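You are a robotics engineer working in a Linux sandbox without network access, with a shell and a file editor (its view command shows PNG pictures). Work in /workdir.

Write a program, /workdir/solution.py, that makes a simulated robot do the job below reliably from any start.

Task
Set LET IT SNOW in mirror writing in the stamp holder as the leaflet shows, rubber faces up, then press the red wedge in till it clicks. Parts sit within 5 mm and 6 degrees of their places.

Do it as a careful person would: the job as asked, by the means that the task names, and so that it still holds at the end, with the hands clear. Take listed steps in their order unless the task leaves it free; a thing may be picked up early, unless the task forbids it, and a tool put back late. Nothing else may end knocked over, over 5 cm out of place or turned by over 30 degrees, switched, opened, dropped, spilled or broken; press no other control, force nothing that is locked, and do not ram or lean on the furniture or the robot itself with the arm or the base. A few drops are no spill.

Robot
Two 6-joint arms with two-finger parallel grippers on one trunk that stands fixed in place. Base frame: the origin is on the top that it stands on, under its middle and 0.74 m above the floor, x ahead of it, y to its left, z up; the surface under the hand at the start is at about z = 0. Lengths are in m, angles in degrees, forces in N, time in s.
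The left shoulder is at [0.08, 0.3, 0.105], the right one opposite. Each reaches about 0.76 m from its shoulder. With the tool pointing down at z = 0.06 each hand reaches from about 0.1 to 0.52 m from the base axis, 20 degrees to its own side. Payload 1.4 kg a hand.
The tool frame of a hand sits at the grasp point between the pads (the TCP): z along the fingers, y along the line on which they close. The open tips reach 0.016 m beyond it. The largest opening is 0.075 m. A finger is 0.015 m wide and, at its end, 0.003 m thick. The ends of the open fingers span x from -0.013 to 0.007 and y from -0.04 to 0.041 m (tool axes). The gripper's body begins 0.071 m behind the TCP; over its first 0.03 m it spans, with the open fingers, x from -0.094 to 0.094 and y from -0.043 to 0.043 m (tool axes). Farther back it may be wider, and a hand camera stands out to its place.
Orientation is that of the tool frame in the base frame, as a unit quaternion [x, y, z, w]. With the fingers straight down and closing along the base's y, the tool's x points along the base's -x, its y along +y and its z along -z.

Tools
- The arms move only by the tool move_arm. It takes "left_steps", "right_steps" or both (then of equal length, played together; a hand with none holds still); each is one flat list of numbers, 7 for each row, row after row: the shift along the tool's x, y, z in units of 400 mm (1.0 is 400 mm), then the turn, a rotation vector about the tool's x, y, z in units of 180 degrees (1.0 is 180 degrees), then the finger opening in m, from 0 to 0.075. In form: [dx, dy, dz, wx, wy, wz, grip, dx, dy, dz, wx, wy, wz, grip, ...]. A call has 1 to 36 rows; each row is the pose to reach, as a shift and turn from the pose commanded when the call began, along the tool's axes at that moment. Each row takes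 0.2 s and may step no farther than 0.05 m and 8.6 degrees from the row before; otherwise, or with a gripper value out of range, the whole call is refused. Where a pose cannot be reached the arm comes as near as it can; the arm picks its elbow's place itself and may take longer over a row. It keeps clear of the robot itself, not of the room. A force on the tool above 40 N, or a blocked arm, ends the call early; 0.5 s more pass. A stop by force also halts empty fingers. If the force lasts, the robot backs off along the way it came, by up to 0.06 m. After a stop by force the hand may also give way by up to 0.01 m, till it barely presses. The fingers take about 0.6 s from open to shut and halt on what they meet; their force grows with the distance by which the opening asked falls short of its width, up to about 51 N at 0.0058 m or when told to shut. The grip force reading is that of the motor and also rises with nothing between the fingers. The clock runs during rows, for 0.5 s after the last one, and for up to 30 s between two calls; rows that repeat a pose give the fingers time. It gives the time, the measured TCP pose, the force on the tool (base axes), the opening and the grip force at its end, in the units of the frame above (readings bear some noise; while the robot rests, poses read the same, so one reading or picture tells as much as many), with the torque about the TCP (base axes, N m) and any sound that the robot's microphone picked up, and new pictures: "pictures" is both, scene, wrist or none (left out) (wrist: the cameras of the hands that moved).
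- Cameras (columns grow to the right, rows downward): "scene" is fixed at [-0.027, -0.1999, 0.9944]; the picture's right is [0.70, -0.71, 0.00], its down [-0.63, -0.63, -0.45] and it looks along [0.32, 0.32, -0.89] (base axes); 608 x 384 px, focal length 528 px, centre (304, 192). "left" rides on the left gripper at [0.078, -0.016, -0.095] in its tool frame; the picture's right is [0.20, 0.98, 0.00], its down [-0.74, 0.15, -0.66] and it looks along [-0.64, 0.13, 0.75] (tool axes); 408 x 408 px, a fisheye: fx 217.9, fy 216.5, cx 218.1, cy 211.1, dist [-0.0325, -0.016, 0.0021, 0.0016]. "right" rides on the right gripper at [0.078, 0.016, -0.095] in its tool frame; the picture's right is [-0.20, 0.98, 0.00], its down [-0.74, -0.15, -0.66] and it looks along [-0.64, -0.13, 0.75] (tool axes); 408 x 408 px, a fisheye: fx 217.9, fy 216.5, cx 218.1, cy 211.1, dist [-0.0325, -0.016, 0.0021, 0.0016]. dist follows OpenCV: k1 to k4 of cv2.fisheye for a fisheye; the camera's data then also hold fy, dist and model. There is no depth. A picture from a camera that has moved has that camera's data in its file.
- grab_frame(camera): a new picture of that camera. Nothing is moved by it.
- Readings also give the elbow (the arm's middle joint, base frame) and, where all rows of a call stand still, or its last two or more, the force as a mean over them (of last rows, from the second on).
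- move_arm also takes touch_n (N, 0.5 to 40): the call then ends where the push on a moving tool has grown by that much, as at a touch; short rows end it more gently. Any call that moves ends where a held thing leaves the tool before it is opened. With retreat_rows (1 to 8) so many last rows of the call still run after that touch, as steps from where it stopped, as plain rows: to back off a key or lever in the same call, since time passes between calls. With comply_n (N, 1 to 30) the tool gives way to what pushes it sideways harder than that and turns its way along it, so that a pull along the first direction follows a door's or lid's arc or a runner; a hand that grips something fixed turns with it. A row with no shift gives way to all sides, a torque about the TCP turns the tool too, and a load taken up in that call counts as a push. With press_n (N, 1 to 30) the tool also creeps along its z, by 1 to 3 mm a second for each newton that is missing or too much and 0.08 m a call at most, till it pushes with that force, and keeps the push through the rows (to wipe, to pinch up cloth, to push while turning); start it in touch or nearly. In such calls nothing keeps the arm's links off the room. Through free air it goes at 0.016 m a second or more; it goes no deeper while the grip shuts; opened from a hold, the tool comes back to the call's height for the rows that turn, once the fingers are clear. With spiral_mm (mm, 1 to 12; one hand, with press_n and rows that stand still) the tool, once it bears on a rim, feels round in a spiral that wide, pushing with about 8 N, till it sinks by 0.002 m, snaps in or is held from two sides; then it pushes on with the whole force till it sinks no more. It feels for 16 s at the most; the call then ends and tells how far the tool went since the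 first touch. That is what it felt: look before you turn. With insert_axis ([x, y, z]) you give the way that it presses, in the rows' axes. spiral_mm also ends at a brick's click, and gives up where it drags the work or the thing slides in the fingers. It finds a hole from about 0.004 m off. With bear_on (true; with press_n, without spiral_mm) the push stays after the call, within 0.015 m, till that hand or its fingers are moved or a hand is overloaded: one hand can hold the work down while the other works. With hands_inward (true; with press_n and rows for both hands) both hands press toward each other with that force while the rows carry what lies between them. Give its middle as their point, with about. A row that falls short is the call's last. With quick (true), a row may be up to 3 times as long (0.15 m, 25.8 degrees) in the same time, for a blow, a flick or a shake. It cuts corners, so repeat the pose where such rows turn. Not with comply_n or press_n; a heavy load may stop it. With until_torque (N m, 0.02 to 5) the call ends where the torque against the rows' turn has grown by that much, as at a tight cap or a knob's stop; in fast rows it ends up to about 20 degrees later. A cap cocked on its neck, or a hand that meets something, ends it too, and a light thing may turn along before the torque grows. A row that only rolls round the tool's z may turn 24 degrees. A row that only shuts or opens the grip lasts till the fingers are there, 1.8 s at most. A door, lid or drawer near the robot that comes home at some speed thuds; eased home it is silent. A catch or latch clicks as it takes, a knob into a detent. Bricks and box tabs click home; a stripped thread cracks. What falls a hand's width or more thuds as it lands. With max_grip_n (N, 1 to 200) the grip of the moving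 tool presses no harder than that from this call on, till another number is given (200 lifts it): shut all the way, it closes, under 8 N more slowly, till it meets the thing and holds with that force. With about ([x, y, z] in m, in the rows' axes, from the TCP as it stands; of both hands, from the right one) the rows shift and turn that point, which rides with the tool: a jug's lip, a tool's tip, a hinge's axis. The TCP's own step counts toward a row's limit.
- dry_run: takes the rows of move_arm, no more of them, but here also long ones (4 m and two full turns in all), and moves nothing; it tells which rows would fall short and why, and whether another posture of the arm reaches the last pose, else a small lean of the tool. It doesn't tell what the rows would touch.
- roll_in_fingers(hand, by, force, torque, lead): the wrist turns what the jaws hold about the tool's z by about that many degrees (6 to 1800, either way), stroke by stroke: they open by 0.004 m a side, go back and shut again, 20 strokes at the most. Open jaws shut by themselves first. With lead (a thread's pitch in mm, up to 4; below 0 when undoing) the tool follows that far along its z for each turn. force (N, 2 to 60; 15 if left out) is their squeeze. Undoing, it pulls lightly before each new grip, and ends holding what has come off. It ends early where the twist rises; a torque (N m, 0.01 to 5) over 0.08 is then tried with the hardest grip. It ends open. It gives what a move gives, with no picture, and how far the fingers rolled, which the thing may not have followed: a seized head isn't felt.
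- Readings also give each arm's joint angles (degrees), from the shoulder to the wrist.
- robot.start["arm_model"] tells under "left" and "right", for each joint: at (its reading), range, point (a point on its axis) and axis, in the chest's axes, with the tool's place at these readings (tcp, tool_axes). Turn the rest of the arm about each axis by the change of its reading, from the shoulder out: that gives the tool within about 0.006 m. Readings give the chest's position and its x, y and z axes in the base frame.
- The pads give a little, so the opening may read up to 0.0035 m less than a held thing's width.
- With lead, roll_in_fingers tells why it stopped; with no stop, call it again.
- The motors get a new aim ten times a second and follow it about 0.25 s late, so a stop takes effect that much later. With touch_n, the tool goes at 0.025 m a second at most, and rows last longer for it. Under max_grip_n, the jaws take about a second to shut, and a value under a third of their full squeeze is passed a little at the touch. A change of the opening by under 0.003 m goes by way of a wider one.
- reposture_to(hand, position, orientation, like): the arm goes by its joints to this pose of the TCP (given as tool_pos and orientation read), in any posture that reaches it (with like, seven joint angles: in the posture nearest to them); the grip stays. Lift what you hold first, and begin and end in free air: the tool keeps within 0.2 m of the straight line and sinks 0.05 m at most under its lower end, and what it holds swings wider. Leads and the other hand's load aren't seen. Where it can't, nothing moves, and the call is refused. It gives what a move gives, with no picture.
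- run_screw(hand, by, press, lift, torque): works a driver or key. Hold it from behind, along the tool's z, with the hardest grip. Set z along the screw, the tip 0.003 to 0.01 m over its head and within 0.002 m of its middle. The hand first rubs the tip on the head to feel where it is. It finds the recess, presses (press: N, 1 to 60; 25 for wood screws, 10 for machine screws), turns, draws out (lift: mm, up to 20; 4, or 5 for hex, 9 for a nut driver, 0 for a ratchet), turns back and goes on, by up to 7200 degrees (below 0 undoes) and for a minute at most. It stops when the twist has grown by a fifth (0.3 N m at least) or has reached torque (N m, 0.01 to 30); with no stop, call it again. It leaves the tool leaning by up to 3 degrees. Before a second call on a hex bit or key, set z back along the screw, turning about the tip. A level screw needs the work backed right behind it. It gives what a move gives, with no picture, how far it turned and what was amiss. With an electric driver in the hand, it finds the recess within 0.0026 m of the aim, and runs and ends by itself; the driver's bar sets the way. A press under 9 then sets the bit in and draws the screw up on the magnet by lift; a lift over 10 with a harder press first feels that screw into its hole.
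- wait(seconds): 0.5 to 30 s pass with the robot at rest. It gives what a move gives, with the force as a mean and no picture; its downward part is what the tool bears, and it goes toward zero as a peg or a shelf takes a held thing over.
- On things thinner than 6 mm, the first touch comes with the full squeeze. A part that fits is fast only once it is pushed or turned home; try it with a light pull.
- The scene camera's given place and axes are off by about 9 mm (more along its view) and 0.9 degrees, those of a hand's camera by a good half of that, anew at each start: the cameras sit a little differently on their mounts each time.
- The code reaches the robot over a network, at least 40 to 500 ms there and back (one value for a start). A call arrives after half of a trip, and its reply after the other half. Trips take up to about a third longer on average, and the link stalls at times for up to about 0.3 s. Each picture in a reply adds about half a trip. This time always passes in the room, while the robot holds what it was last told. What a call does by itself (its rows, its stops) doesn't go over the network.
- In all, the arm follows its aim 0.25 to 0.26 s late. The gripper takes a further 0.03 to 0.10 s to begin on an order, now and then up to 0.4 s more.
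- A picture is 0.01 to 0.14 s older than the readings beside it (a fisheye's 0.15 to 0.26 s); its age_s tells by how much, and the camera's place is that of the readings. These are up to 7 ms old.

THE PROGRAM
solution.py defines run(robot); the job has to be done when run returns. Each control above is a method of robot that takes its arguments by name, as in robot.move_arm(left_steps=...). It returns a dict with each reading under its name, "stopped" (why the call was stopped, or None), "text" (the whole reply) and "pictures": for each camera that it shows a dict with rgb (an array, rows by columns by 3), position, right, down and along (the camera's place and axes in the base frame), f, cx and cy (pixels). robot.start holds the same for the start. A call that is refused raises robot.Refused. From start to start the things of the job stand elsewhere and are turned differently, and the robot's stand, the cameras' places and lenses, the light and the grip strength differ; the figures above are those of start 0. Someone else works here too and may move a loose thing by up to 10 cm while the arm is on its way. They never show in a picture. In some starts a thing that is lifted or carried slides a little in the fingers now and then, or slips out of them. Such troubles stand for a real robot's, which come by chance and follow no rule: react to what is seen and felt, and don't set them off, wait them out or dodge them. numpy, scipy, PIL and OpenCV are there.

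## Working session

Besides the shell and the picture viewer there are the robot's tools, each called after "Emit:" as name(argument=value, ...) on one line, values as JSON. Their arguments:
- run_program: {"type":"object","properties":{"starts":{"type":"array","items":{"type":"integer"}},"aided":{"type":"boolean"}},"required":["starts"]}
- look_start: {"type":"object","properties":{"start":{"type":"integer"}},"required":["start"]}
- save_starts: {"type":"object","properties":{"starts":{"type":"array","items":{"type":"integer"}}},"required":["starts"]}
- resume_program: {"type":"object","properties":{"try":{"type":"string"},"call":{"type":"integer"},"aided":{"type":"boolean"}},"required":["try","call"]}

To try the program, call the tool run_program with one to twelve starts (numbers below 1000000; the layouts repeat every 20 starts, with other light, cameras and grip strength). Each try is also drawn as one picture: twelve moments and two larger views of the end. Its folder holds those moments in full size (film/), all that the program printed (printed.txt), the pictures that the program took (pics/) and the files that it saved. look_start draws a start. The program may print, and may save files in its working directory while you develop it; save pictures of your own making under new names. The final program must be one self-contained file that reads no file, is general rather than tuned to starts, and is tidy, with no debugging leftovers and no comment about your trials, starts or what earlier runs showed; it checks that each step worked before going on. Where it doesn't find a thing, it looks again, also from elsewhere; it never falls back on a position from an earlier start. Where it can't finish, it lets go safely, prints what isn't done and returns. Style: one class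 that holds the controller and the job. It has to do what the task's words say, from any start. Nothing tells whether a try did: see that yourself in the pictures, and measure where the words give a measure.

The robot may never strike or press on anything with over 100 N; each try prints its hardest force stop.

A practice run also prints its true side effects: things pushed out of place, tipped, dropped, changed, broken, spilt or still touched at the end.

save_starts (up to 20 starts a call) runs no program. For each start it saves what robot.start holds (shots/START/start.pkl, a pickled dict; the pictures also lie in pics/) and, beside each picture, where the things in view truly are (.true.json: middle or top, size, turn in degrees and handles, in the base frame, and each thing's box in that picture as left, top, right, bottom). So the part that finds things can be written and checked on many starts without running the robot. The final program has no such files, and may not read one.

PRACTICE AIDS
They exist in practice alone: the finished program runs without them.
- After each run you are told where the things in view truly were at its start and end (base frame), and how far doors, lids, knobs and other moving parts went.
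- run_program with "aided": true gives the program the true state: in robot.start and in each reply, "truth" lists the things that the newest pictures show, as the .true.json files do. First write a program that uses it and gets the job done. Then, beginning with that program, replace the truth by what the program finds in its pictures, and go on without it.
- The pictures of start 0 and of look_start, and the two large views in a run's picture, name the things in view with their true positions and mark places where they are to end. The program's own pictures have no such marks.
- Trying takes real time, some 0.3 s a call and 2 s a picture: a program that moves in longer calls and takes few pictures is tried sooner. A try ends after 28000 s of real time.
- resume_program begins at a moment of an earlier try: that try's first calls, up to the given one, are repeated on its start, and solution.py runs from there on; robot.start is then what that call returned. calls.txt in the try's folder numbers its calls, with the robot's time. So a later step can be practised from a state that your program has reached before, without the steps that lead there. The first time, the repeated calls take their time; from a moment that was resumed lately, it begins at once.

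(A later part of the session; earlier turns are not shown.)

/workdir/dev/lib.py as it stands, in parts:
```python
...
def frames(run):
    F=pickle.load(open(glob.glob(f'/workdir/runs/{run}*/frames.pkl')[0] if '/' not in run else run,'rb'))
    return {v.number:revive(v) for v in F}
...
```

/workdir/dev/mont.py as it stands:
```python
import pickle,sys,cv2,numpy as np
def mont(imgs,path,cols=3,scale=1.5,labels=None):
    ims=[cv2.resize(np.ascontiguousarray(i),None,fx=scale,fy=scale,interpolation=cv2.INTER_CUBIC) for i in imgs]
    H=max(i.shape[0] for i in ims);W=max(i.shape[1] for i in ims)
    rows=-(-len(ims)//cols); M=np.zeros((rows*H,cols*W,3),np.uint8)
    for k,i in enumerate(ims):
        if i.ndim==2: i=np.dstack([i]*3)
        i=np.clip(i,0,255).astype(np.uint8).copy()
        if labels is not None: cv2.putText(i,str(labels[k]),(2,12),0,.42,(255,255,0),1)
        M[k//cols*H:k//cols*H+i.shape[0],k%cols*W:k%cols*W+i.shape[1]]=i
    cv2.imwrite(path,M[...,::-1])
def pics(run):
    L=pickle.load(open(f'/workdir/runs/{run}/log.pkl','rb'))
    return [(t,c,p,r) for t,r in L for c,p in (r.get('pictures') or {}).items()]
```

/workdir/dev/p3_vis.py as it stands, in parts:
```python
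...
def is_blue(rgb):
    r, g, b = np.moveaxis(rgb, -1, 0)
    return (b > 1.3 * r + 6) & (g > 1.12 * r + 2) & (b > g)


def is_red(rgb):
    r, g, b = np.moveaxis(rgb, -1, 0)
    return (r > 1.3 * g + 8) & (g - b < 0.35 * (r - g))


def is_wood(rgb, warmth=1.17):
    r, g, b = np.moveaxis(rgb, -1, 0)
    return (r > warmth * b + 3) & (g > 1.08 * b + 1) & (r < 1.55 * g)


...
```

```bash
cd /workdir/dev; cat p5_find.py; ls ../runs/054_start20274/pics | head -12
```

```text
# ---------------------------------------------------------------- finding the parts

DISC = np.array([p for p in lattice(*[np.arange(-10, 11)] * 2).reshape(-1, 2) if p @ p < 106])
READINGS = [(letter, yaw) for letter in STROKES for yaw in range(0, 180 if letter in SAME_UPSIDE_DOWN else 360, 10)]
CUBE_TURNS = Rotation.create_group("O").as_matrix()
CUBE_SKIN = np.array([p for p in lattice(*[np.linspace(-1, 1, 9)] * 3).reshape(-1, 3) if np.abs(p).max() == 1])
SIDES = (np.eye(3), turn("x", 90), turn("y", 90))


def centred(rows):
    return unit(rows - rows.mean(-1, keepdims=True))


TEMPLATES = centred(np.array([np.tanh(sample(MODELS[letter].glyph, DISC @ turn("z", yaw)[:2, :2] * 10 + 160) / 1.4)
                              for letter, yaw in READINGS]))


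def half_size(kind):
    return np.array([8, 12, 16] if kind == WEDGE else [10, 12, 15]) * MM


def in_channel(T, holder):
    return holder is not None and (np.abs(apply(inverse(holder.T), T[:3, 3])) < (0.12, 0.007, 0.035)).all()


def beside_holder(points, holder):
    """How far the points are outside the holder's outline."""
    return (np.abs(apply(inverse(holder.T), points)[..., :2]) - (0.135, 0.029)).max(-1) if holder else np.inf


def resting(kind, T, holder):
    """The nearest pose in which the part lies flat on what is under it."""
    floor = holder.T if in_channel(T, holder) else pose(None, ground(T[:3, 3]) * UP)
    local = inverse(floor) @ T
    k = np.abs(local[2, :3]).argmax()
    up = local[:3, k] * np.sign(local[2, k])
    axis = np.cross(up, UP)
    level = Rotation.from_rotvec(unit(axis) * np.arctan2(np.linalg.norm(axis), up[2])).as_matrix()
    return floor @ pose(level @ local[:3, :3], (*local[:2, 3], half_size(kind)[k]))


def leans(part, holder):
    distance, angle = gap(part.T, resting(part.kind, part.T, holder))
    return distance > 6 * MM or angle > 6


def merit(found):
    return found.edges + found.match


def fit_flat(views, kind, T, others, holder):
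    sights = [(view, MODELS[kind]) for view in views]
    return Record(kind=kind, **vars(fit(sights, resting(kind, T, holder), freedom((4, 4, 0.2), (0.3, 0.3, 8)), others, 3)))


def fit_free(views, kind, T, others, shift, angle):
    sights = [(view, MODELS[kind]) for view in views]
    return Record(kind=kind, **vars(fit(sights, T, freedom([shift] * 3, [angle] * 3), others, 3)))


def allow_lean(views, flat, T, others, holder):
    """The flat fit of a part, or one from T in which it leans, where that suits the pictures clearly better."""
    if flat.edges > 0.55 and not 0 < flat.match < 0.85:
        return flat
    free = fit_free(views, flat.kind, T, others, 4, 10)
    distance, angle = gap(free.T, resting(flat.kind, free.T, holder))
    lowest = free.T[2, 3] - np.abs(free.T[2, :3]) @ half_size(flat.kind)
    floor = apply(inverse(holder.T), free.T[:3, 3])[2] - free.T[2, 3] if in_channel(free.T, holder) else 0
    better = merit(free) > merit(flat) + 0.15 and (distance > 8 * MM or angle > 9) and lowest + floor > -1.5 * MM
    return free if better else flat


def proofread(view, found, others):
    """The letter, either way up, that suits a stamp's face best."""
    if found.match > 0.91:
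        return found
    starts = [found.T @ pose(turn("z", yaw), (x * MM, 0, 0)) for yaw in (0, 180) for x in (-4, 0, 4)]
    trials = [Record(kind=letter, **vars(fit([(view, MODELS[letter])], T, freedom((2, 2, 0.2), (0.3, 0.3, 4)), others, 3)))
              for letter in STROKES for T in starts[:3 if letter in SAME_UPSIDE_DOWN else 6]]
    best = max(trials, key=lambda trial: trial.match)
    return best if best.match > found.match + 0.03 else found


def colour_share(views, kind, T, others):
    """The share of the part's outline that has its colour, or None where it is out of sight."""
    points = apply(T, lattice(*[(-0.6, 0, 0.6)] * 3).reshape(-1, 3) * half_size(kind))
    colours = np.vstack([sample(view.image, project(view, points))[seen(view, points, others)] for view in views])
    if len(colours) < 12:
        return None
    if kind == WEDGE:
        return is_red(colours).mean()
    pale = (colours.mean(1) > 60) & is_wood(colours).any()
    return np.mean(~is_red(colours) & ~is_blue(colours) & (is_wood(colours) | pale))


def overhead(view, z, others, reach=0.2):
    """The picture as from straight above, a pixel to the mm in a level plane."""
    steps = np.arange(-reach, reach, MM)
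    points = lattice(view.T[0, 3] + steps, view.T[1, 3] + steps, [z])[:, :, 0]
    coarse = points[::4, ::4]
    valid = seen(view, coarse.reshape(-1, 3), others).reshape(coarse.shape[:2]) & (beyond_board(coarse) < 0.13)
    valid = cv2.resize(valid.astype(np.uint8), points.shape[:2], interpolation=cv2.INTER_NEAREST)
    return points, sample(view.image, project(view, points)), valid > 0


def summits(values, spacing, least):
    """Indices of the local maxima above least, the highest first."""
    top = np.argwhere((values > least) & (values == cv2.dilate(values, np.ones((spacing, spacing)))))
    kept = []
    for index in sorted(top, key=lambda i: -values[tuple(i)]):
        if all(np.abs(index - other).max() > spacing / 2 for other in kept):
            kept.append(index)
    return [tuple(index) for index in kept]


def find_letters(view, others, holder):
    """Stamps that show their letter to the camera and are not among the others."""
    points, colour, valid = overhead(view, 0.038, others)
    grey = np.sqrt(colour[..., :2].sum(2))
    paper = cv2.morphologyEx(grey, cv2.MORPH_CLOSE, np.ones((9, 9)))
    ink = np.clip(1 - grey / (paper + 1) - 0.1, 0, 0.3) * ~is_blue(cv2.dilate(colour, np.ones((7, 7)))) * ~is_wood(colour)
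    density = cv2.GaussianBlur(ink.astype(np.float32), (0, 0), 4) * valid
    shifts = lattice(*[np.arange(-7, 8)] * 2).reshape(-1, 2)
    stamps = []
    for index in summits(np.pad(density[18:-18, 18:-18], 18), 13, 0.012)[:30]:
        patches = index + shifts[:, None] + DISC
        scores = centred(grey[patches[..., 0], patches[..., 1]]) @ TEMPLATES.T
        best, trials, tried = scores.max(0), [], []
        for k in np.argsort(-best)[:12]:
            letter, yaw = READINGS[k]
            if best[k] < max(0.6, best.max() - 0.1) or any(l == letter and abs(y - yaw) < 25 for l, y in tried):
                continue
            tried.append(READINGS[k])
            sight = points[tuple(index + shifts[scores[:, k].argmax()])] - view.T[:3, 3]
            for height in (0.015, 0.024, 0.034):
                middle = view.T[:3, 3] + sight * (height + GLYPH_HEIGHT - view.T[2, 3]) / sight[2] - GLYPH_HEIGHT * UP
                T = pose(turn("z", yaw), middle)
                if gap(T, resting(letter, T, holder))[0] < 7 * MM and clearance(middle[None], others)[0] > 0:
                    trials.append(fit_flat([view], letter, T, others, holder))
        if trials:
            found = max(trials, key=merit)
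            found = allow_lean([view], found, found.T, others, holder)
            whole = face_in_sight(view, found.T, others).mean() > 0.8
            if whole and is_stamp(found) and all(gap(found.T, s.T)[0] > 0.016 for s in stamps):
                stamps.append(proofread(view, found, others))
    return stamps


def is_stamp(found):
    return found.match > 0.8 and merit(found) > 1.28


def without_rim(view):
    """A copy of the view in which the rim of the board is left out."""
    corners = np.c_[BOARD_HALF * [(1, 1), (1, -1), (-1, -1), (-1, 1), (1, 1)], np.zeros(5)]
    mask = np.ones_like(view.usable)
    for z in np.linspace(-2 * MM, BOARD_TOP, 4):
        line = project(view, along(corners + z * UP, 0.01))
        cv2.polylines(mask, [line.round().astype(np.int32)], False, 0, 4)
    return Record(**{**vars(view), "usable": view.usable & mask, "tensor": view.tensor * mask[..., None]})


def odd_spots(views, others, red):
    """Places where the pictures show something red, or else something that is not the bare board or table."""
    bins = np.arange(-0.46, 0.46, 2 * MM)
    evidence = np.zeros((len(bins) - 1,) * 2, np.float32)
    for view in map(without_rim, views):
        directions = rays(view, view.pixels[::2, ::2])
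        colour, tensor = view.image[::2, ::2], view.tensor[::2, ::2]
        below = on_plane(view.T, directions, 0.005)
        if red:
            odd = is_red(colour)
        else:
            sharp = tensor[..., 0] + tensor[..., 2] > 0.04 ** 2
            odd = (sharp | (beyond_board(below) < -3 * MM)) & ~is_blue(colour) & ~is_red(colour) & (colour.mean(2) > 50)
        odd &= (view.usable[::2, ::2] > 0) & (directions @ view.T[2, :3] < -0.5) & (beyond_board(below) < 0.12)
        directions = directions[odd][~hidden(below[odd], view.T[:3, 3], [*view.fingers, *others], 2.5 * MM)]
        points = on_plane(view.T, directions, 0.024 if red else 0.018)
        area = (2 * np.linalg.norm(points - view.T[:3, 3], axis=1) / view.focal[0] / MM) ** 2
        tally = np.histogram2d(points[:, 0], points[:, 1], (bins, bins), weights=area / 4)[0]
        evidence += np.minimum(cv2.GaussianBlur(tally.astype(np.float32), (0, 0), 4), 0.5)
    return [np.array([bins[i] + MM, bins[j] + MM, 0.02]) for i, j in summits(evidence, 13, 0.06)]


def best_views(views, point, others, count):
    useful = [view for view in views if seen(view, point + np.outer((0, 0.008), UP), others).all()]
    return sorted(useful, key=lambda view: np.linalg.norm(view.T[:3, 3] - point))[:count]


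def find_block(views, kind, spot, others, holder):
    """The wedge or an unread stamp near the spot, lying in any way, or None."""
    views = [Record(**{**vars(without_rim(view)), "usable": view.usable}) for view in best_views(views, spot, others, 3)]
    if not views:
        return None
    others = in_the_way(others, views, spot, 0.04)
    shifts = lattice(np.arange(-14, 15, 2), np.arange(-14, 15, 2), [0]).reshape(-1, 3) * MM
    trials = []
    for side, yaw in itertools.product(SIDES, range(0, 180, 12)):
        T = resting(kind, pose(turn("z", yaw) @ side, spot), holder)
        score, count = [sum(v) for v in zip(*[edge_score(view, MODELS[kind], T, shifts, others) for view in views])]
        trials.append((score.max() / (count + 10), shifted(T, shifts[score.argmax()])))
    found = max((fit_flat(views, kind, T, others, holder) for _, T in sorted(trials, key=lambda t: -t[0])[:5]), key=merit)
    found = allow_lean(views, found, found.T, others, holder)
    apart = clearance(found.T[None, :3, 3], others)[0] > 4 * MM
    least = 0.25 if kind == WEDGE or beyond_board(found.T[:3, 3]) < -0.015 else 0.39 if len(views) == 1 else 0.33
    return found if apart and found.edges > least and (colour_share(views, kind, found.T, others) or 0) > 0.85 else None


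def stray_rays(view, kind, others, holder):
    """The sight lines that show the part's colour where neither the table nor a known thing accounts for it."""
    mask = (is_red(view.image) if kind == WEDGE else is_wood(view.image, 1.28)) & (view.usable > 0)
    eye, below = view.T[:3, 3], on_plane(view.T, rays(view, view.pixels[mask]), BOARD_TOP)
    known = [(body, T) for body, T in others if T is not holder.T or kind == WEDGE and body.middle[0] > 0.1]
    stray = (beyond_board(below) < (0.1 if kind == WEDGE else -3 * MM)) | hidden(below, eye, bodies_of([holder]), -1 * MM)
    stray[stray] = ~hidden(below[stray], eye, [*view.fingers, *known], 1.5 * MM)
    mask[mask] = stray
    mask = cv2.morphologyEx(mask.astype(np.uint8), cv2.MORPH_OPEN, np.ones((4, 4))) > 0
    return rays(view, view.pixels[mask]) @ view.T[:3, :3].T


def find_stray(views, kind, others, holder):
    """A rough guess at a part that lies on or against the holder, or None."""
    best = (130 * MM ** 2, None)
    for view in views:
        ways = stray_rays(view, kind, others, holder)
        ways = ways[ways[:, 2] < -0.55]
        points = view.T[:3, 3] + ways * (0.036 - view.T[2, 3]) / ways[:, 2:]
        points = points[beside_holder(points, holder) < 0.025]
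        for seed in points[::50]:
            patch = points[np.linalg.norm(points - seed, axis=1) < 0.02]
            area = ((patch - view.T[:3, 3]) ** 2).sum() / view.focal.prod()
            if area > best[0]:
                T = pose(holder.T[:3, :3] @ SIDES[1], patch.mean(0))
                best = (area, Record(kind=kind, T=T, edges=0.25 + (beside_holder(T[:3, 3], holder) < 0), match=0.0))
    return best[1]


def covered(view, half, T, shifts):
    """The share of the view's stray sight lines that meet a box, for each shift of its pose."""
    local = view.ways @ T[:3, :3]
    middle, span = ((T[:3, 3] + shifts - view.T[:3, 3]) @ T[:3, :3])[:, None] / local, half / np.abs(local)
    return ((middle - span).max(2) < (middle + span).min(2)).mean(1)


def find_leaning(views, kind, spot, others, holder):
    """A block near the spot, lying in any way on whatever is there, or None. It takes views from several sides."""
    lines, marked = [(0.1 * np.eye(3), spot)], []
    for view in views:
        ways = stray_rays(view, kind, others, holder)
        ways = ways[np.linalg.norm(np.cross(spot - view.T[:3, 3], ways), axis=1) < 0.028]
        if len(ways) > 60:
            lines.append((np.eye(3) - np.outer(unit(ways.mean(0)), unit(ways.mean(0))), view.T[:3, 3]))
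            marked.append(Record(**vars(view), ways=ways[::len(ways) // 50]))
    if not marked:
        return None
    middle = np.linalg.solve(sum(A for A, _ in lines), sum(A @ point for A, point in lines))
    others, half = in_the_way(others, marked, middle, 0.04), np.abs(MODELS[kind].points).max(0)
    under = middle + lattice(*[np.arange(-45, 46)] * 2, [0])[:, :, 0] * MM
    heights = np.maximum(relief(under, others), ground(under)) - middle[2] + 1.5 * MM
    axes = turn("z", heading(holder.T[:, 0]))
    shifts = lattice(np.arange(-8, 9, 2), np.arange(-10, 11, 2), [0]).reshape(-1, 3) * MM @ axes.T
    trials = []
    for side, yaw, tilt in itertools.product(SIDES, range(0, 360, 15), range(0, 85, 13)):
        T = pose(axes @ turn("ZX", (yaw, tilt)) @ side, middle)
        skin = CUBE_SKIN * (half - 1 * MM) @ T[:3, :3].T
        cells = ((skin + shifts[:, None]) / MM + 45.5).astype(int)
        lifted = shifts + np.outer((heights[cells[..., 0], cells[..., 1]] - skin[:, 2]).max(1), UP)
        cover = sum(covered(view, half, T, lifted) for view in marked)
        likely = np.argsort(-cover)[:30]
        score = sum(edge_score(view, MODELS[kind], T, lifted[likely], others)[0] for view in marked) + 100 * cover[likely]
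        trials.append((score.max(), shifted(T, lifted[likely[score.argmax()]])))
    fits = [fit_free(marked, kind, T, others, 3, 10) for _, T in sorted(trials, key=lambda t: -t[0])[:24]]
    fits = [fit_free(marked, kind, found.T, others, 3, 10) for found in fits]
    found = max(fits, key=lambda f: f.edges * f.count
                + 100 * sum(covered(view, half, f.T, np.zeros((1, 3))) for view in marked))
    return found if found.edges > 0.2 else None


def pad_cue(views, T, others):
    """How much whiter a stamp is round its face than round its foot."""
    ring = along([(10, 12, 0), (-10, 12, 0), (-10, -12, 0), (10, -12, 0), (10, 12, 0)], 2) * MM
    whiteness = []
    for z in (11.8 * MM, -12.6 * MM):
        points, samples = apply(T, ring + z * UP), [0.7]
        for view in views:
            colour = sample(view.image, project(view, points)) + 10
            shown = seen(view, points, others) & (points[:, 2] > T[2, 3] + 9.5 * MM) & ~is_blue(colour)
            samples += list((colour[:, 2] / colour[:, 0])[shown])
        whiteness.append(np.mean(samples) if len(samples) > 5 else None)
    return 0.0 if None in whiteness else np.clip(whiteness[0] - whiteness[1], -0.15, 0.15)


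def toe_cue(views, T, others):
    """How well the wedge's outline suits those pictures, each taken by itself, that show its taper."""
    weights = [abs(unit(view.T[:3, 3] - T[:3, 3]) @ T[:3, 1]) + 0.05 for view in views]
    return 2 * np.average([fit_free([view], WEDGE, T, others, 1, 1).edges for view in views], weights=weights)


def orient(views, block, others, holder):
    """The likeliest way in which a block lies, with its letter where that shows."""
    kind = WEDGE if block.kind == WEDGE else None
    others, trials = in_the_way(others, views, block.T[:3, 3], 0.03), []
    for R in CUBE_TURNS:
        T = block.T @ pose(R)
        found = fit_free(views, kind, T, others, 2, 4) if leans(block, holder) else fit_flat(views, kind, T, others, holder)
        found.score = found.edges + (toe_cue if kind else pad_cue)(views, found.T, others)
        masks = [(view, face_in_sight(view, found.T, others)) for view in views if kind is None]
        readings = [(face_terms(view, MODELS[letter], found.T, mask)[2], letter)
                    for view, mask in masks if mask.mean() > 0.7 for letter in STROKES]
        if readings:
            match, letter = max(readings)
            read = fit([(view, MODELS[letter]) for view in views], found.T, freedom((1, 1, 1), (2, 2, 2)), others, 2)
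            if match > 0.45 and read.match > 0.78:
                found = Record(kind=letter, T=found.T, edges=found.edges, score=found.score + read.match)
            else:
                found.score += max(match, 0) - 0.45
        trials.append(found)
    return max(trials, key=lambda found: found.score)


def find_load(view, kind, expected, hand, others):
    """Where a held part is, or None. It counts as having slid only where that suits the picture clearly better."""
    readable = kind in STROKES and face_in_sight(view, expected, []).mean() > 0.9
    shape, axes = MODELS[kind if readable or kind == WEDGE else None], hand[:3, :3]
    shifts = lattice(np.arange(-9, 9.1, 1.5), [0], np.arange(-9, 12.1, 1.5)).reshape(-1, 3) * MM @ axes.T
    others = in_the_way(others, [view], expected[:3, 3], 0.03)
    trials = [fit([(view, shape)], expected, freedom((0.5, 0.2, 1), (0.2, 0.2, 0.2), axes), others)]
    for pitch in range(-24, 25, 8):
        T = nudge(expected, np.r_[0, 0, 0, np.radians(pitch) * axes[:, 1]])
        scores = edge_score(view, shape, T, shifts, others)[0] - 200 * np.linalg.norm(shifts, axis=1)
        for _ in range(3):
            shift = shifts[scores.argmax()]
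            scores[np.linalg.norm(shifts - shift, axis=1) < 3.5 * MM] = -np.inf
            trials.append(fit([(view, shape)], shifted(T, shift), freedom((1, 0.2, 2), (0.2, 2, 0.2), axes), others))
    scores = np.array([t.edges * t.count / 48 + t.match + (colour_share([view], kind, t.T, others) or 0) / 2 for t in trials])
    best = np.argmax(scores - [np.dot(gap(t.T, expected), (15, 0.006)) + 0.2 * (t is not trials[0]) for t in trials])
    if scores[best] < (1.2 if readable else 0.6):
        return None
    sight, step = unit(expected[:3, 3] - view.T[:3, 3]), offset(trials[best].T, expected)
    moved = (np.linalg.norm(np.cross(step[:3], sight)) / (2 * MM), abs(step[:3] @ sight) / (7 * MM),
             gap(trials[best].T, expected)[1] / 10)
    return shifted(trials[best].T, 2 * MM * sight) if max(moved) > 1 else expected


def find_leaflet(views):
    """The leaflet, which stands behind the board."""
    shape = MODELS["leaflet"]
    shifts = lattice(np.arange(-60, 61, 2), np.arange(-30, 41, 2), [0]).reshape(-1, 3) * MM
    trials = []
    for yaw in np.arange(-8, 8.1):
        T = pose(turn("z", yaw), (0, BOARD_HALF[1] + 0.02, 0))
        score = sum(edge_score(view, shape, T, shifts)[0] for view in views if view.T[1, 3] > -0.03)
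        trials.append((score.max(), shifted(T, shifts[score.argmax()])))
    return Record(kind="leaflet", T=max(trials, key=lambda t: t[0])[1])


def redness(views, T, x, z, others):
    """Which of the points in sight show red, on a patch across the holder at this x and z in mm."""
    points = apply(T, lattice((x - 4, x, x + 4), np.arange(-18, 19, 6), [z]).reshape(-1, 3) * MM)
    return np.concatenate([is_red(sample(view.image, project(view, points)))[seen(view, points, others)] for view in views])


def end_in_place(views, T, others):
    """Whether the red stop is where this pose of the holder has it, or None where it is out of sight."""
    red = redness(views, T, 128, 12, others)
    return red.mean() > 0.55 if len(red) > 10 else None


def holder_yaws(views, spot, others):
    """The likeliest few directions of a holder whose red stop is at the spot, by the lengthwise edges."""
    strip = lattice(np.arange(-240, -10, 8), np.arange(-30, 31, 1.5), [6]).reshape(-1, 3) * MM
    yaws, lengthwise = np.arange(0, 360, 3), np.zeros(120)
    for i, R in enumerate(turn("z", yaws[:, None])):
        for view in best_views(views, spot - 0.09 * R[:, 0], others, 2):
            pixels, normals = edge_pixels(view, spot + strip @ R.T, R[:, 0])
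            along_it, across_it = [np.tanh(edge_strength(view, pixels, n) / 0.1)
                                   for n in (normals, normals[:, ::-1] * (1, -1))]
            votes = (along_it - across_it) * inside(view.usable, pixels) * ~is_blue(sample(view.image, pixels))
            lengthwise[i] = max(lengthwise[i], votes.mean())
    for _ in range(4):
        if lengthwise.max() > 0.1:
            yaw = yaws[lengthwise.argmax()]
            lengthwise[np.abs((yaws - yaw + 180) % 360 - 180) < 8] = 0
            yield yaw


def fit_holder(views, spot, yaw, others):
    """The best fit of a holder that has its red stop near the spot and points about that way."""
    shape, way = MODELS["holder"], turn("z", yaw)[:, 0]
    views = list({id(view): view for d in (0.0, 0.09, 0.16, 0.25)
                  for view in best_views(views, spot - d * way, others, 2)}.values())
    shifts = lattice(np.arange(-12, 13, 3), np.arange(-16, 17, 2), (-8, -4, 0)).reshape(-1, 3) * MM
    trials = []
    for swing, roll in itertools.product(np.arange(-4.5, 5, 1.5), (-6, 0, 6)):
        T = pose(turn("ZX", (yaw + swing, roll)), spot) @ pose(None, (-0.128, 0, 0))
        score = sum(edge_score(view, shape, T, shifts @ T[:3, :3].T, others)[0] for view in views)
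        trials.append((score.max(), T @ pose(None, shifts[score.argmax()])))
    sights = [(view, shape) for view in views]
    starts = sorted(trials, key=lambda trial: -trial[0])[:5]
    best = max((fit(sights, T, freedom((5, 5, 4), (4, 4, 3)), others) for _, T in starts), key=merit)
    beyond = redness(views, best.T, 144, -10, [*others, *((solid, best.T) for solid in shape.solids)])
    if len(beyond) > 6 and beyond.mean() > 0.7:  # What was taken for the stop is the wedge before it.
        slides = np.outer(np.arange(6, 22, 1.0) * MM, best.T[:3, 0])
        score = sum(edge_score(view, shape, best.T, slides, others)[0] for view in views)
        return fit(sights, shifted(best.T, slides[score.argmax()]), freedom((3, 2, 2), (2, 2, 1)), others)
    return best


def find_holder(views, others):
    """The pose of the holder, or None."""
    spots = [np.r_[spot[:2], 0.021] for spot in odd_spots(views, others, red=True)]
    best = Record(T=None, edges=0.38)
    for found in (fit_holder(views, spot, yaw, others) for spot in spots for yaw in holder_yaws(views, spot, others)):
        if found.edges > best.edges and found.count > 230 and end_in_place(views, found.T, others):
            best = Record(T=levelled(found.T), edges=found.edges)
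        if best.edges > 0.5:
            break
    return best.T


def levelled(T):
    """The holder's pose, laid flat on the board if it is all but that."""
    corners = apply(T, mirrored([0.135, 0.029, 0]))
    flat = pose(turn("z", heading(T[:, 0])), (*T[:2, 3], BOARD_TOP + 0.012))
    return flat if np.abs(corners[:, 2] - flat[2, 3]).max() < 1.7 * MM else T

000_left.json
000_left.png
000_right.json
000_right.png
000_scene.json
000_scene.png
004_left.json
004_left.png
006_left.json
006_left.png
009_left.json
009_left.png
```

```bash
cd /workdir/dev; cat p4_board.py; cat lib.py; cat j3.py; cat n3.py
```

```text
# ---------------------------------------------------------------- the board, whose middle is the origin of all poses

BOARD_HALF = np.array([310.0, 150.0]) * MM
BOARD_TOP = 9 * MM
GRID = 10 * MM


def beyond_board(points):
    return (np.abs(points[..., :2]) - BOARD_HALF).max(-1)


def ground(points):
    return np.where(beyond_board(points) < 5 * MM, BOARD_TOP, 0.0)


def board_vote(rgb):
    """How much a colour speaks for the board, or against it."""
    return is_blue(rgb) * 3.0 - is_wood(rgb)


def board_votes(view, T):
    """Points in the plane of the board, each with its vote for or against being on the board."""
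    directions = rays(view, view.pixels[::3, ::3])
    points = on_plane(T, directions, BOARD_TOP)
    votes = board_vote(view.image[::3, ::3])
    keep = (view.usable[::3, ::3] > 0) & (directions @ T[2, :3] < -0.4) & (votes != 0)
    return points[keep], votes[keep]


def find_board(views):
    """The pose of the board in the base frame, with its y away from the robot, or None.
    Each picture counts for as much as its camera can be trusted from its distance and slant."""
    cell = 5 * MM
    points = lattice(np.arange(0, 0.8, cell), np.arange(-0.7, 0.7, cell), [BOARD_TOP]).reshape(-1, 3)
    votes = np.zeros(len(points))
    for view in views:
        pixels, distance = project(view, points), np.linalg.norm(points - view.T[:3, 3], axis=1)
        doubt = (9 * MM + distance * (0.016 if view.dist is None else 0.05)) * distance / view.T[2, 3]
        votes += board_vote(sample(view.image, pixels)) * inside(view.usable, pixels) * (0.03 / doubt) ** 2
    bins = np.arange(-1.0, 1.0, cell) + cell / 7
    size = tuple(np.round(2 * BOARD_HALF / cell).astype(int)[::-1])
    best = (3000, None)
    for yaw in np.arange(-130.0, -50.0):
        local = points @ turn("z", yaw)
        tally = np.histogram2d(local[:, 0], local[:, 1], (bins, bins), weights=votes)[0]
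        tally = cv2.GaussianBlur(cv2.boxFilter(tally, -1, size, normalize=False), (0, 0), 1.5)
        if tally.max() > best[0]:
            middle = bins[list(np.unravel_index(tally.argmax(), tally.shape))]
            best = (tally.max(), pose(turn("z", yaw), turn("z", yaw) @ np.r_[middle, 0]))
    return best[1]


def grid_marks(view):
    """Pixels on the bright lines of the board, with each line's normal and strength."""
    blue = cv2.morphologyEx(is_blue(view.image).astype(np.uint8), cv2.MORPH_CLOSE, np.ones((3, 3)))
    grey = cv2.GaussianBlur(np.log(view.rgb[..., :2].astype(np.float32).sum(2) + 20), (0, 0), 1.0)
    gy, gx = np.gradient(grey)
    xx, xy, yy = [cv2.Sobel(grey, -1, 2 - n, n) / 4 for n in range(3)]
    angle = 0.5 * np.arctan2(-2 * xy, yy - xx)
    nx, ny = np.cos(angle), np.sin(angle)
    across = xx * nx * nx + 2 * xy * nx * ny + yy * ny * ny
    crest = -(gx * nx + gy * ny) / np.minimum(across, -1e-6)
    strength = -across - np.abs(xx + yy - across)
    found = (cv2.erode(blue & view.usable, np.ones((7, 7))) > 0) & (np.abs(crest) < 0.6) & (strength > 0.002)
    best = np.argsort(-strength[found])[:3500]
    normals = np.c_[nx[found], ny[found]][best]
    return view.pixels[found][best] + normals * crest[found][best, None], normals, strength[found][best]


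def locate_on_grid(view, doubt):
    """The camera's pose from the board's grid, or None; view.T is right to about doubt."""
    T = view.T
    pixels, normals, strength = grid_marks(view)
    if len(pixels) < 400:
        return None
    directions = rays(view, pixels)
    points = on_plane(T, directions, BOARD_TOP)
    along, across = [np.abs(on_plane(T, rays(view, pixels + step), BOARD_TOP) - points)[:, :2]
                     for step in (normals[:, ::-1] * (-1, 1), normals)]
    axes = np.eye(3)[along.argmin(1)]
    scale = (across * axes[:, :2]).sum(1) + 1e-6
    keep = (along.min(1) < 0.4 * along.max(1)) & (scale < 2.2 * MM)
    if keep.sum() < 300:
        return None
    directions, points, axes, scale, strength = [v[keep] for v in (directions, points, axes, scale, strength)]
    trust = np.minimum(strength / np.median(strength), 2.5)

    phase = trust * np.exp(2j * np.pi * (points * axes).sum(1) / GRID - (scale / (1.5 * MM)) ** 2)
    distance = np.linalg.norm(points[::len(points) // 150, None] - points, axis=2)
    agreement = np.exp(-0.5 * (distance / 0.014) ** 2) @ (phase[:, None] * axes[:, :2])
    seed = np.abs(agreement).min(1).argmax()
    T = shifted(T, np.r_[-np.angle(agreement[seed]) / (2 * np.pi) * GRID, 0])
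    for radius, spread in zip(np.r_[np.geomspace(0.02, 0.2, 9), 1, 1, 1, 1], np.r_[2, [1.5] * 8, 1.2, 1, 0.8, 0.7]):
        points = on_plane(T, directions, BOARD_TOP)
        lever = points - T[:3, 3]
        pull = axes - UP * ((lever * axes).sum(1) / lever[:, 2])[:, None]
        rows = np.c_[pull, np.cross(lever, pull)] / scale[:, None]
        lines = (points * axes).sum(1) / GRID
        miss = (lines.round() - lines) * GRID / scale
        weight = trust * (distance[seed] < radius) / (1 + (miss / spread) ** 2) ** 2
        damping = np.diag(np.array([0.02, 0.02, 0.01, 0.05, 0.05, 0.05]) ** -2)
        T = nudge(T, np.linalg.solve(rows.T @ (rows * weight[:, None]) + damping, rows.T @ (weight * miss)))
    good = np.abs(miss) < 0.7
    if good.mean() < 0.68 or (good @ axes[:, :2]).min() < 100:
        return None
    return shifted(T, grid_count(view, T, lines[good].round(), axes[good], (strength * scale)[good], doubt))


def grid_count(view, T, lines, axes, boldness, doubt):
    """The shift by whole squares that best suits the bold fifth lines, the board's rim and the expected place."""
    points, votes = board_votes(view, T)
    counts, shift = np.arange(-7, 8), np.zeros(3)
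    for a in (0, 1):
        groups = [boldness[(axes[:, a] > 0) & ((lines + n) % 5 == 0)] for n in counts]
        bold = np.array([g.mean() if len(g) > 3 else np.median(boldness) for g in groups])
        strip = np.abs(points[:, 1 - a]) < BOARD_HALF[1 - a] - 2 * GRID
        fill = (np.abs(points[strip, a] + counts[:, None] * GRID) < BOARD_HALF[a]) @ votes[strip]
        surprise = ((T[a, 3] + counts * GRID - view.T[a, 3]) / doubt) ** 2 / 2
        shift[a] = GRID * counts[np.argmax(20 * np.log(bold) + fill / 25 - surprise)]
    return shift

import os; os.environ["OMP_NUM_THREADS"]=os.environ["OPENBLAS_NUM_THREADS"]="1"
import pickle,sys,time,glob
for _f in sorted(glob.glob('/workdir/dev/p[0-9]_*.py')): exec(compile(open(_f).read(),_f,'exec'))
from mont import mont,pics
np.set_printoptions(precision=2, suppress=True, linewidth=170)
def mmdeg(A,B): return offset(A,B)*np.r_[[1e3]*3,[57.3]*3]
def overlay(view,items,centre,half=.03,size=300,others=()):
    z=centre-view.T[:3,3]; d=np.linalg.norm(z); z/=d
    x=unit(view.T[:3,0]-z*(z@view.T[:3,0])); y=np.cross(z,x)
    g=(np.arange(size)+.5)/size*2*half-half; U,V=np.meshgrid(g,g)
    im=sample(view.rgb,project(view,centre+U[...,None]*x+V[...,None]*y),cv2.INTER_CUBIC)
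    im=np.clip((im/255.)**.7*270,0,255).astype(np.uint8)
    for shape,T in items:
        P=apply(T,shape.points); k=facing(view,shape,T)&seen(view,P,others)
        for p in P[k]:
            w=p-view.T[:3,3]; w=w/(w@z)*d
            cv2.circle(im,(int((w@x+half)/2/half*size),int((w@y+half)/2/half*size)),1,(0,255,0),-1)
    return im
def kind_of(name):
    return {'stamp holder':'holder','locking wedge':WEDGE,'snowflake stamp':'*'}.get(name) or (name[7].upper() if name.startswith('letter') else None)
def tpose(t): return pose(turn('z',t['yaw']),t['centre'])
def revive(v):
    u=make_view(dict(rgb=v.rgb,right=(1,0,0),down=(0,1,0),along=(0,0,1),position=(0,0,0),f=v.focal[0],fy=v.focal[1],cx=v.centre[0],cy=v.centre[1],dist=v.dist))
    v.image,v.tensor,v.usable,v.pixels=u.image,u.tensor,u.usable,u.pixels
    return v
def load_views():
    V,truth=pickle.load(open('/workdir/dev/V.pkl','rb'))
    return [revive(v) for v in V],truth
def load_survey(run):
    V,truth,arms=pickle.load(open(f'/workdir/runs/{run}/survey.pkl','rb'))
    b=[t for t in truth if 'board' in t['name']][0]; B=tpose(b); B[2,3]=0
    return [revive(v) for v in V],[(kind_of(t['name']),inverse(B)@tpose(t),t.get('tilt')) for t in truth if kind_of(t['name'])],arms
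def frames(run):
    F=pickle.load(open(glob.glob(f'/workdir/runs/{run}*/frames.pkl')[0] if '/' not in run else run,'rb'))
    return {v.number:revive(v) for v in F}
def annotate(v,scale=2,gamma=.75):
    im=cv2.resize((np.clip((v.rgb/255.)**gamma*265,0,255)).astype(np.uint8),None,fx=scale,fy=scale,interpolation=cv2.INTER_CUBIC)
    for k,T in getattr(v,'parts',[]):
        sh=MODELS[k]; P=apply(T,sh.points); keep=facing(v,sh,T)&seen(Record(**{**vars(v),'fingers':v.fingers[:4]}),P,[])
        for p in project(v,P[keep]): cv2.circle(im,tuple(((p+.5)*scale-.5).round().astype(int)),1 if scale>2 else 0,(0,255,0),-1)
    return im
from lib import *
import lib
src=open('p5_find.py').read().replace("            best = Record(T=levelled(found.T), edges=found.edges)\n","            best = Record(T=levelled(found.T), edges=found.edges); LAST[:]=[found.edges,found.count]\n").replace("        if best.edges > 0.5:","        N[0]+=1\n        if best.edges > 0.5:")
lib.LAST=[0,0]; lib.N=[0]; exec(src,vars(lib))
def test(name,V,H,fix):
    t=time.process_time(); lib.N[0]=0; T=lib.find_holder(V,fix)
    if T is None: return f'{name} NONE n{lib.N[0]}'
    e=mmdeg(T,H); bad=np.abs(e[:3]).max()>2.2 or abs(e[5])>1
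    return f'{name} {lib.LAST[0]:.2f}/{lib.LAST[1]} n{lib.N[0]} {time.process_time()-t:.0f}s'+(f' BAD{e.round(0)}' if bad else '')
if __name__=='__main__':
  if sys.argv[1]=='a':
    V,tr,fix=pickle.load(open('r5608.pkl','rb')); V=[revive(v) for v in V]; H=[T for k,T in tr if k=='holder'][0]
    print(test('survey',V[:8],H,fix)); print(' | '.join(test(str(i),V[i-3:i],H,fix) for i in range(11,58,2)))
  else:
    out=[]
    for run in sorted(glob.glob('/workdir/runs/03[23567]_start*')):
        if not os.path.exists(run+'/frames.pkl'): continue
        F=pickle.load(open(run+'/frames.pkl','rb'))[:8]; V=[revive(v) for v in F if v.located]
        st=min(glob.glob(run+'/state*.pkl'),key=lambda f:int(f.split('state')[-1][:-4])); d=pickle.load(open(st,'rb'))[0]
        for v in V: v.fingers=[(s,v.T@d['arms'][v.side=='right'].hand) for s in hand_model(v.width).solids]
        H=[t[1] for v in F for t in v.truth if t[0]=='holder'][-1]
        out.append(test(run.split('start')[-1]+('' if d['holder'] else '(old none)'),V,H,d['fixtures']))
    print(' | '.join(out))
from n1 import *
S,boards=load(); R=[]; keys=sorted(S)[int(sys.argv[1])::2]
for n in keys:
    s=S[n]; B=boards[n%20]; T=find_board(map(make_view,s['pictures'].values())); e=err(T,B)
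    for side in ('left','right'):
        arm=make_arm(side,s); arm.stand=inverse(T)@arm.stand; v=make_view(s['pictures'][side]); calibrate(arm,v)
        bl=is_blue(v.image)&(v.usable>0); col=np.median(v.image[bl],0) if bl.any() else np.zeros(3)
        px,nn,st=grid_marks(v)
        wood=is_wood(v.image)&(v.usable>0); wc=np.median(v.image[wood],0) if wood.any() else np.zeros(3)
        g=v.rgb.astype(np.float32).mean(2); m=cv2.erode(wood.astype(np.uint8),np.ones((7,7)))>0
        noise=1.48*np.median(np.abs(cv2.Laplacian(g,-1))[m])/4.47 if m.any() else 0
        R.append((n,side=='right',*e,v.located,bl.sum(),*col,*wc,np.percentile(st,70)*1e3 if len(st) else 0,noise))
np.save(f'/tmp/n3_{sys.argv[1]}.npy',np.array(R,float))
```

```bash
cd /workdir/dev; mkdir -p ../v; cat > o1.py <<'E'
from lib import *
F=frames('054_start20274')
print(list(F)[:12])
ims=[F[i].rgb for i in (3,4,7,8,9,14)]
cv2.imwrite('../v/a.png',np.vstack([np.hstack(ims[:3]),np.hstack(ims[3:])])[...,::-1])
ms=[]
for i in (3,4,7,8,9,14):
    v=F[i]; m=np.zeros_like(v.rgb); m[is_blue(v.image)]=(0,0,200); m[is_red(v.image)]=(255,0,0); m[is_wood(v.image)]+=np.uint8((0,160,0)); ms.append(m)
cv2.imwrite('../v/b.png',np.vstack([np.hstack(ms[:3]),np.hstack(ms[3:])])[...,::-1])
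E
python o1.py
```

```text
[1, 2, 3, 4, 5, 6, 7, 8, 9, 10, 11, 12]
```

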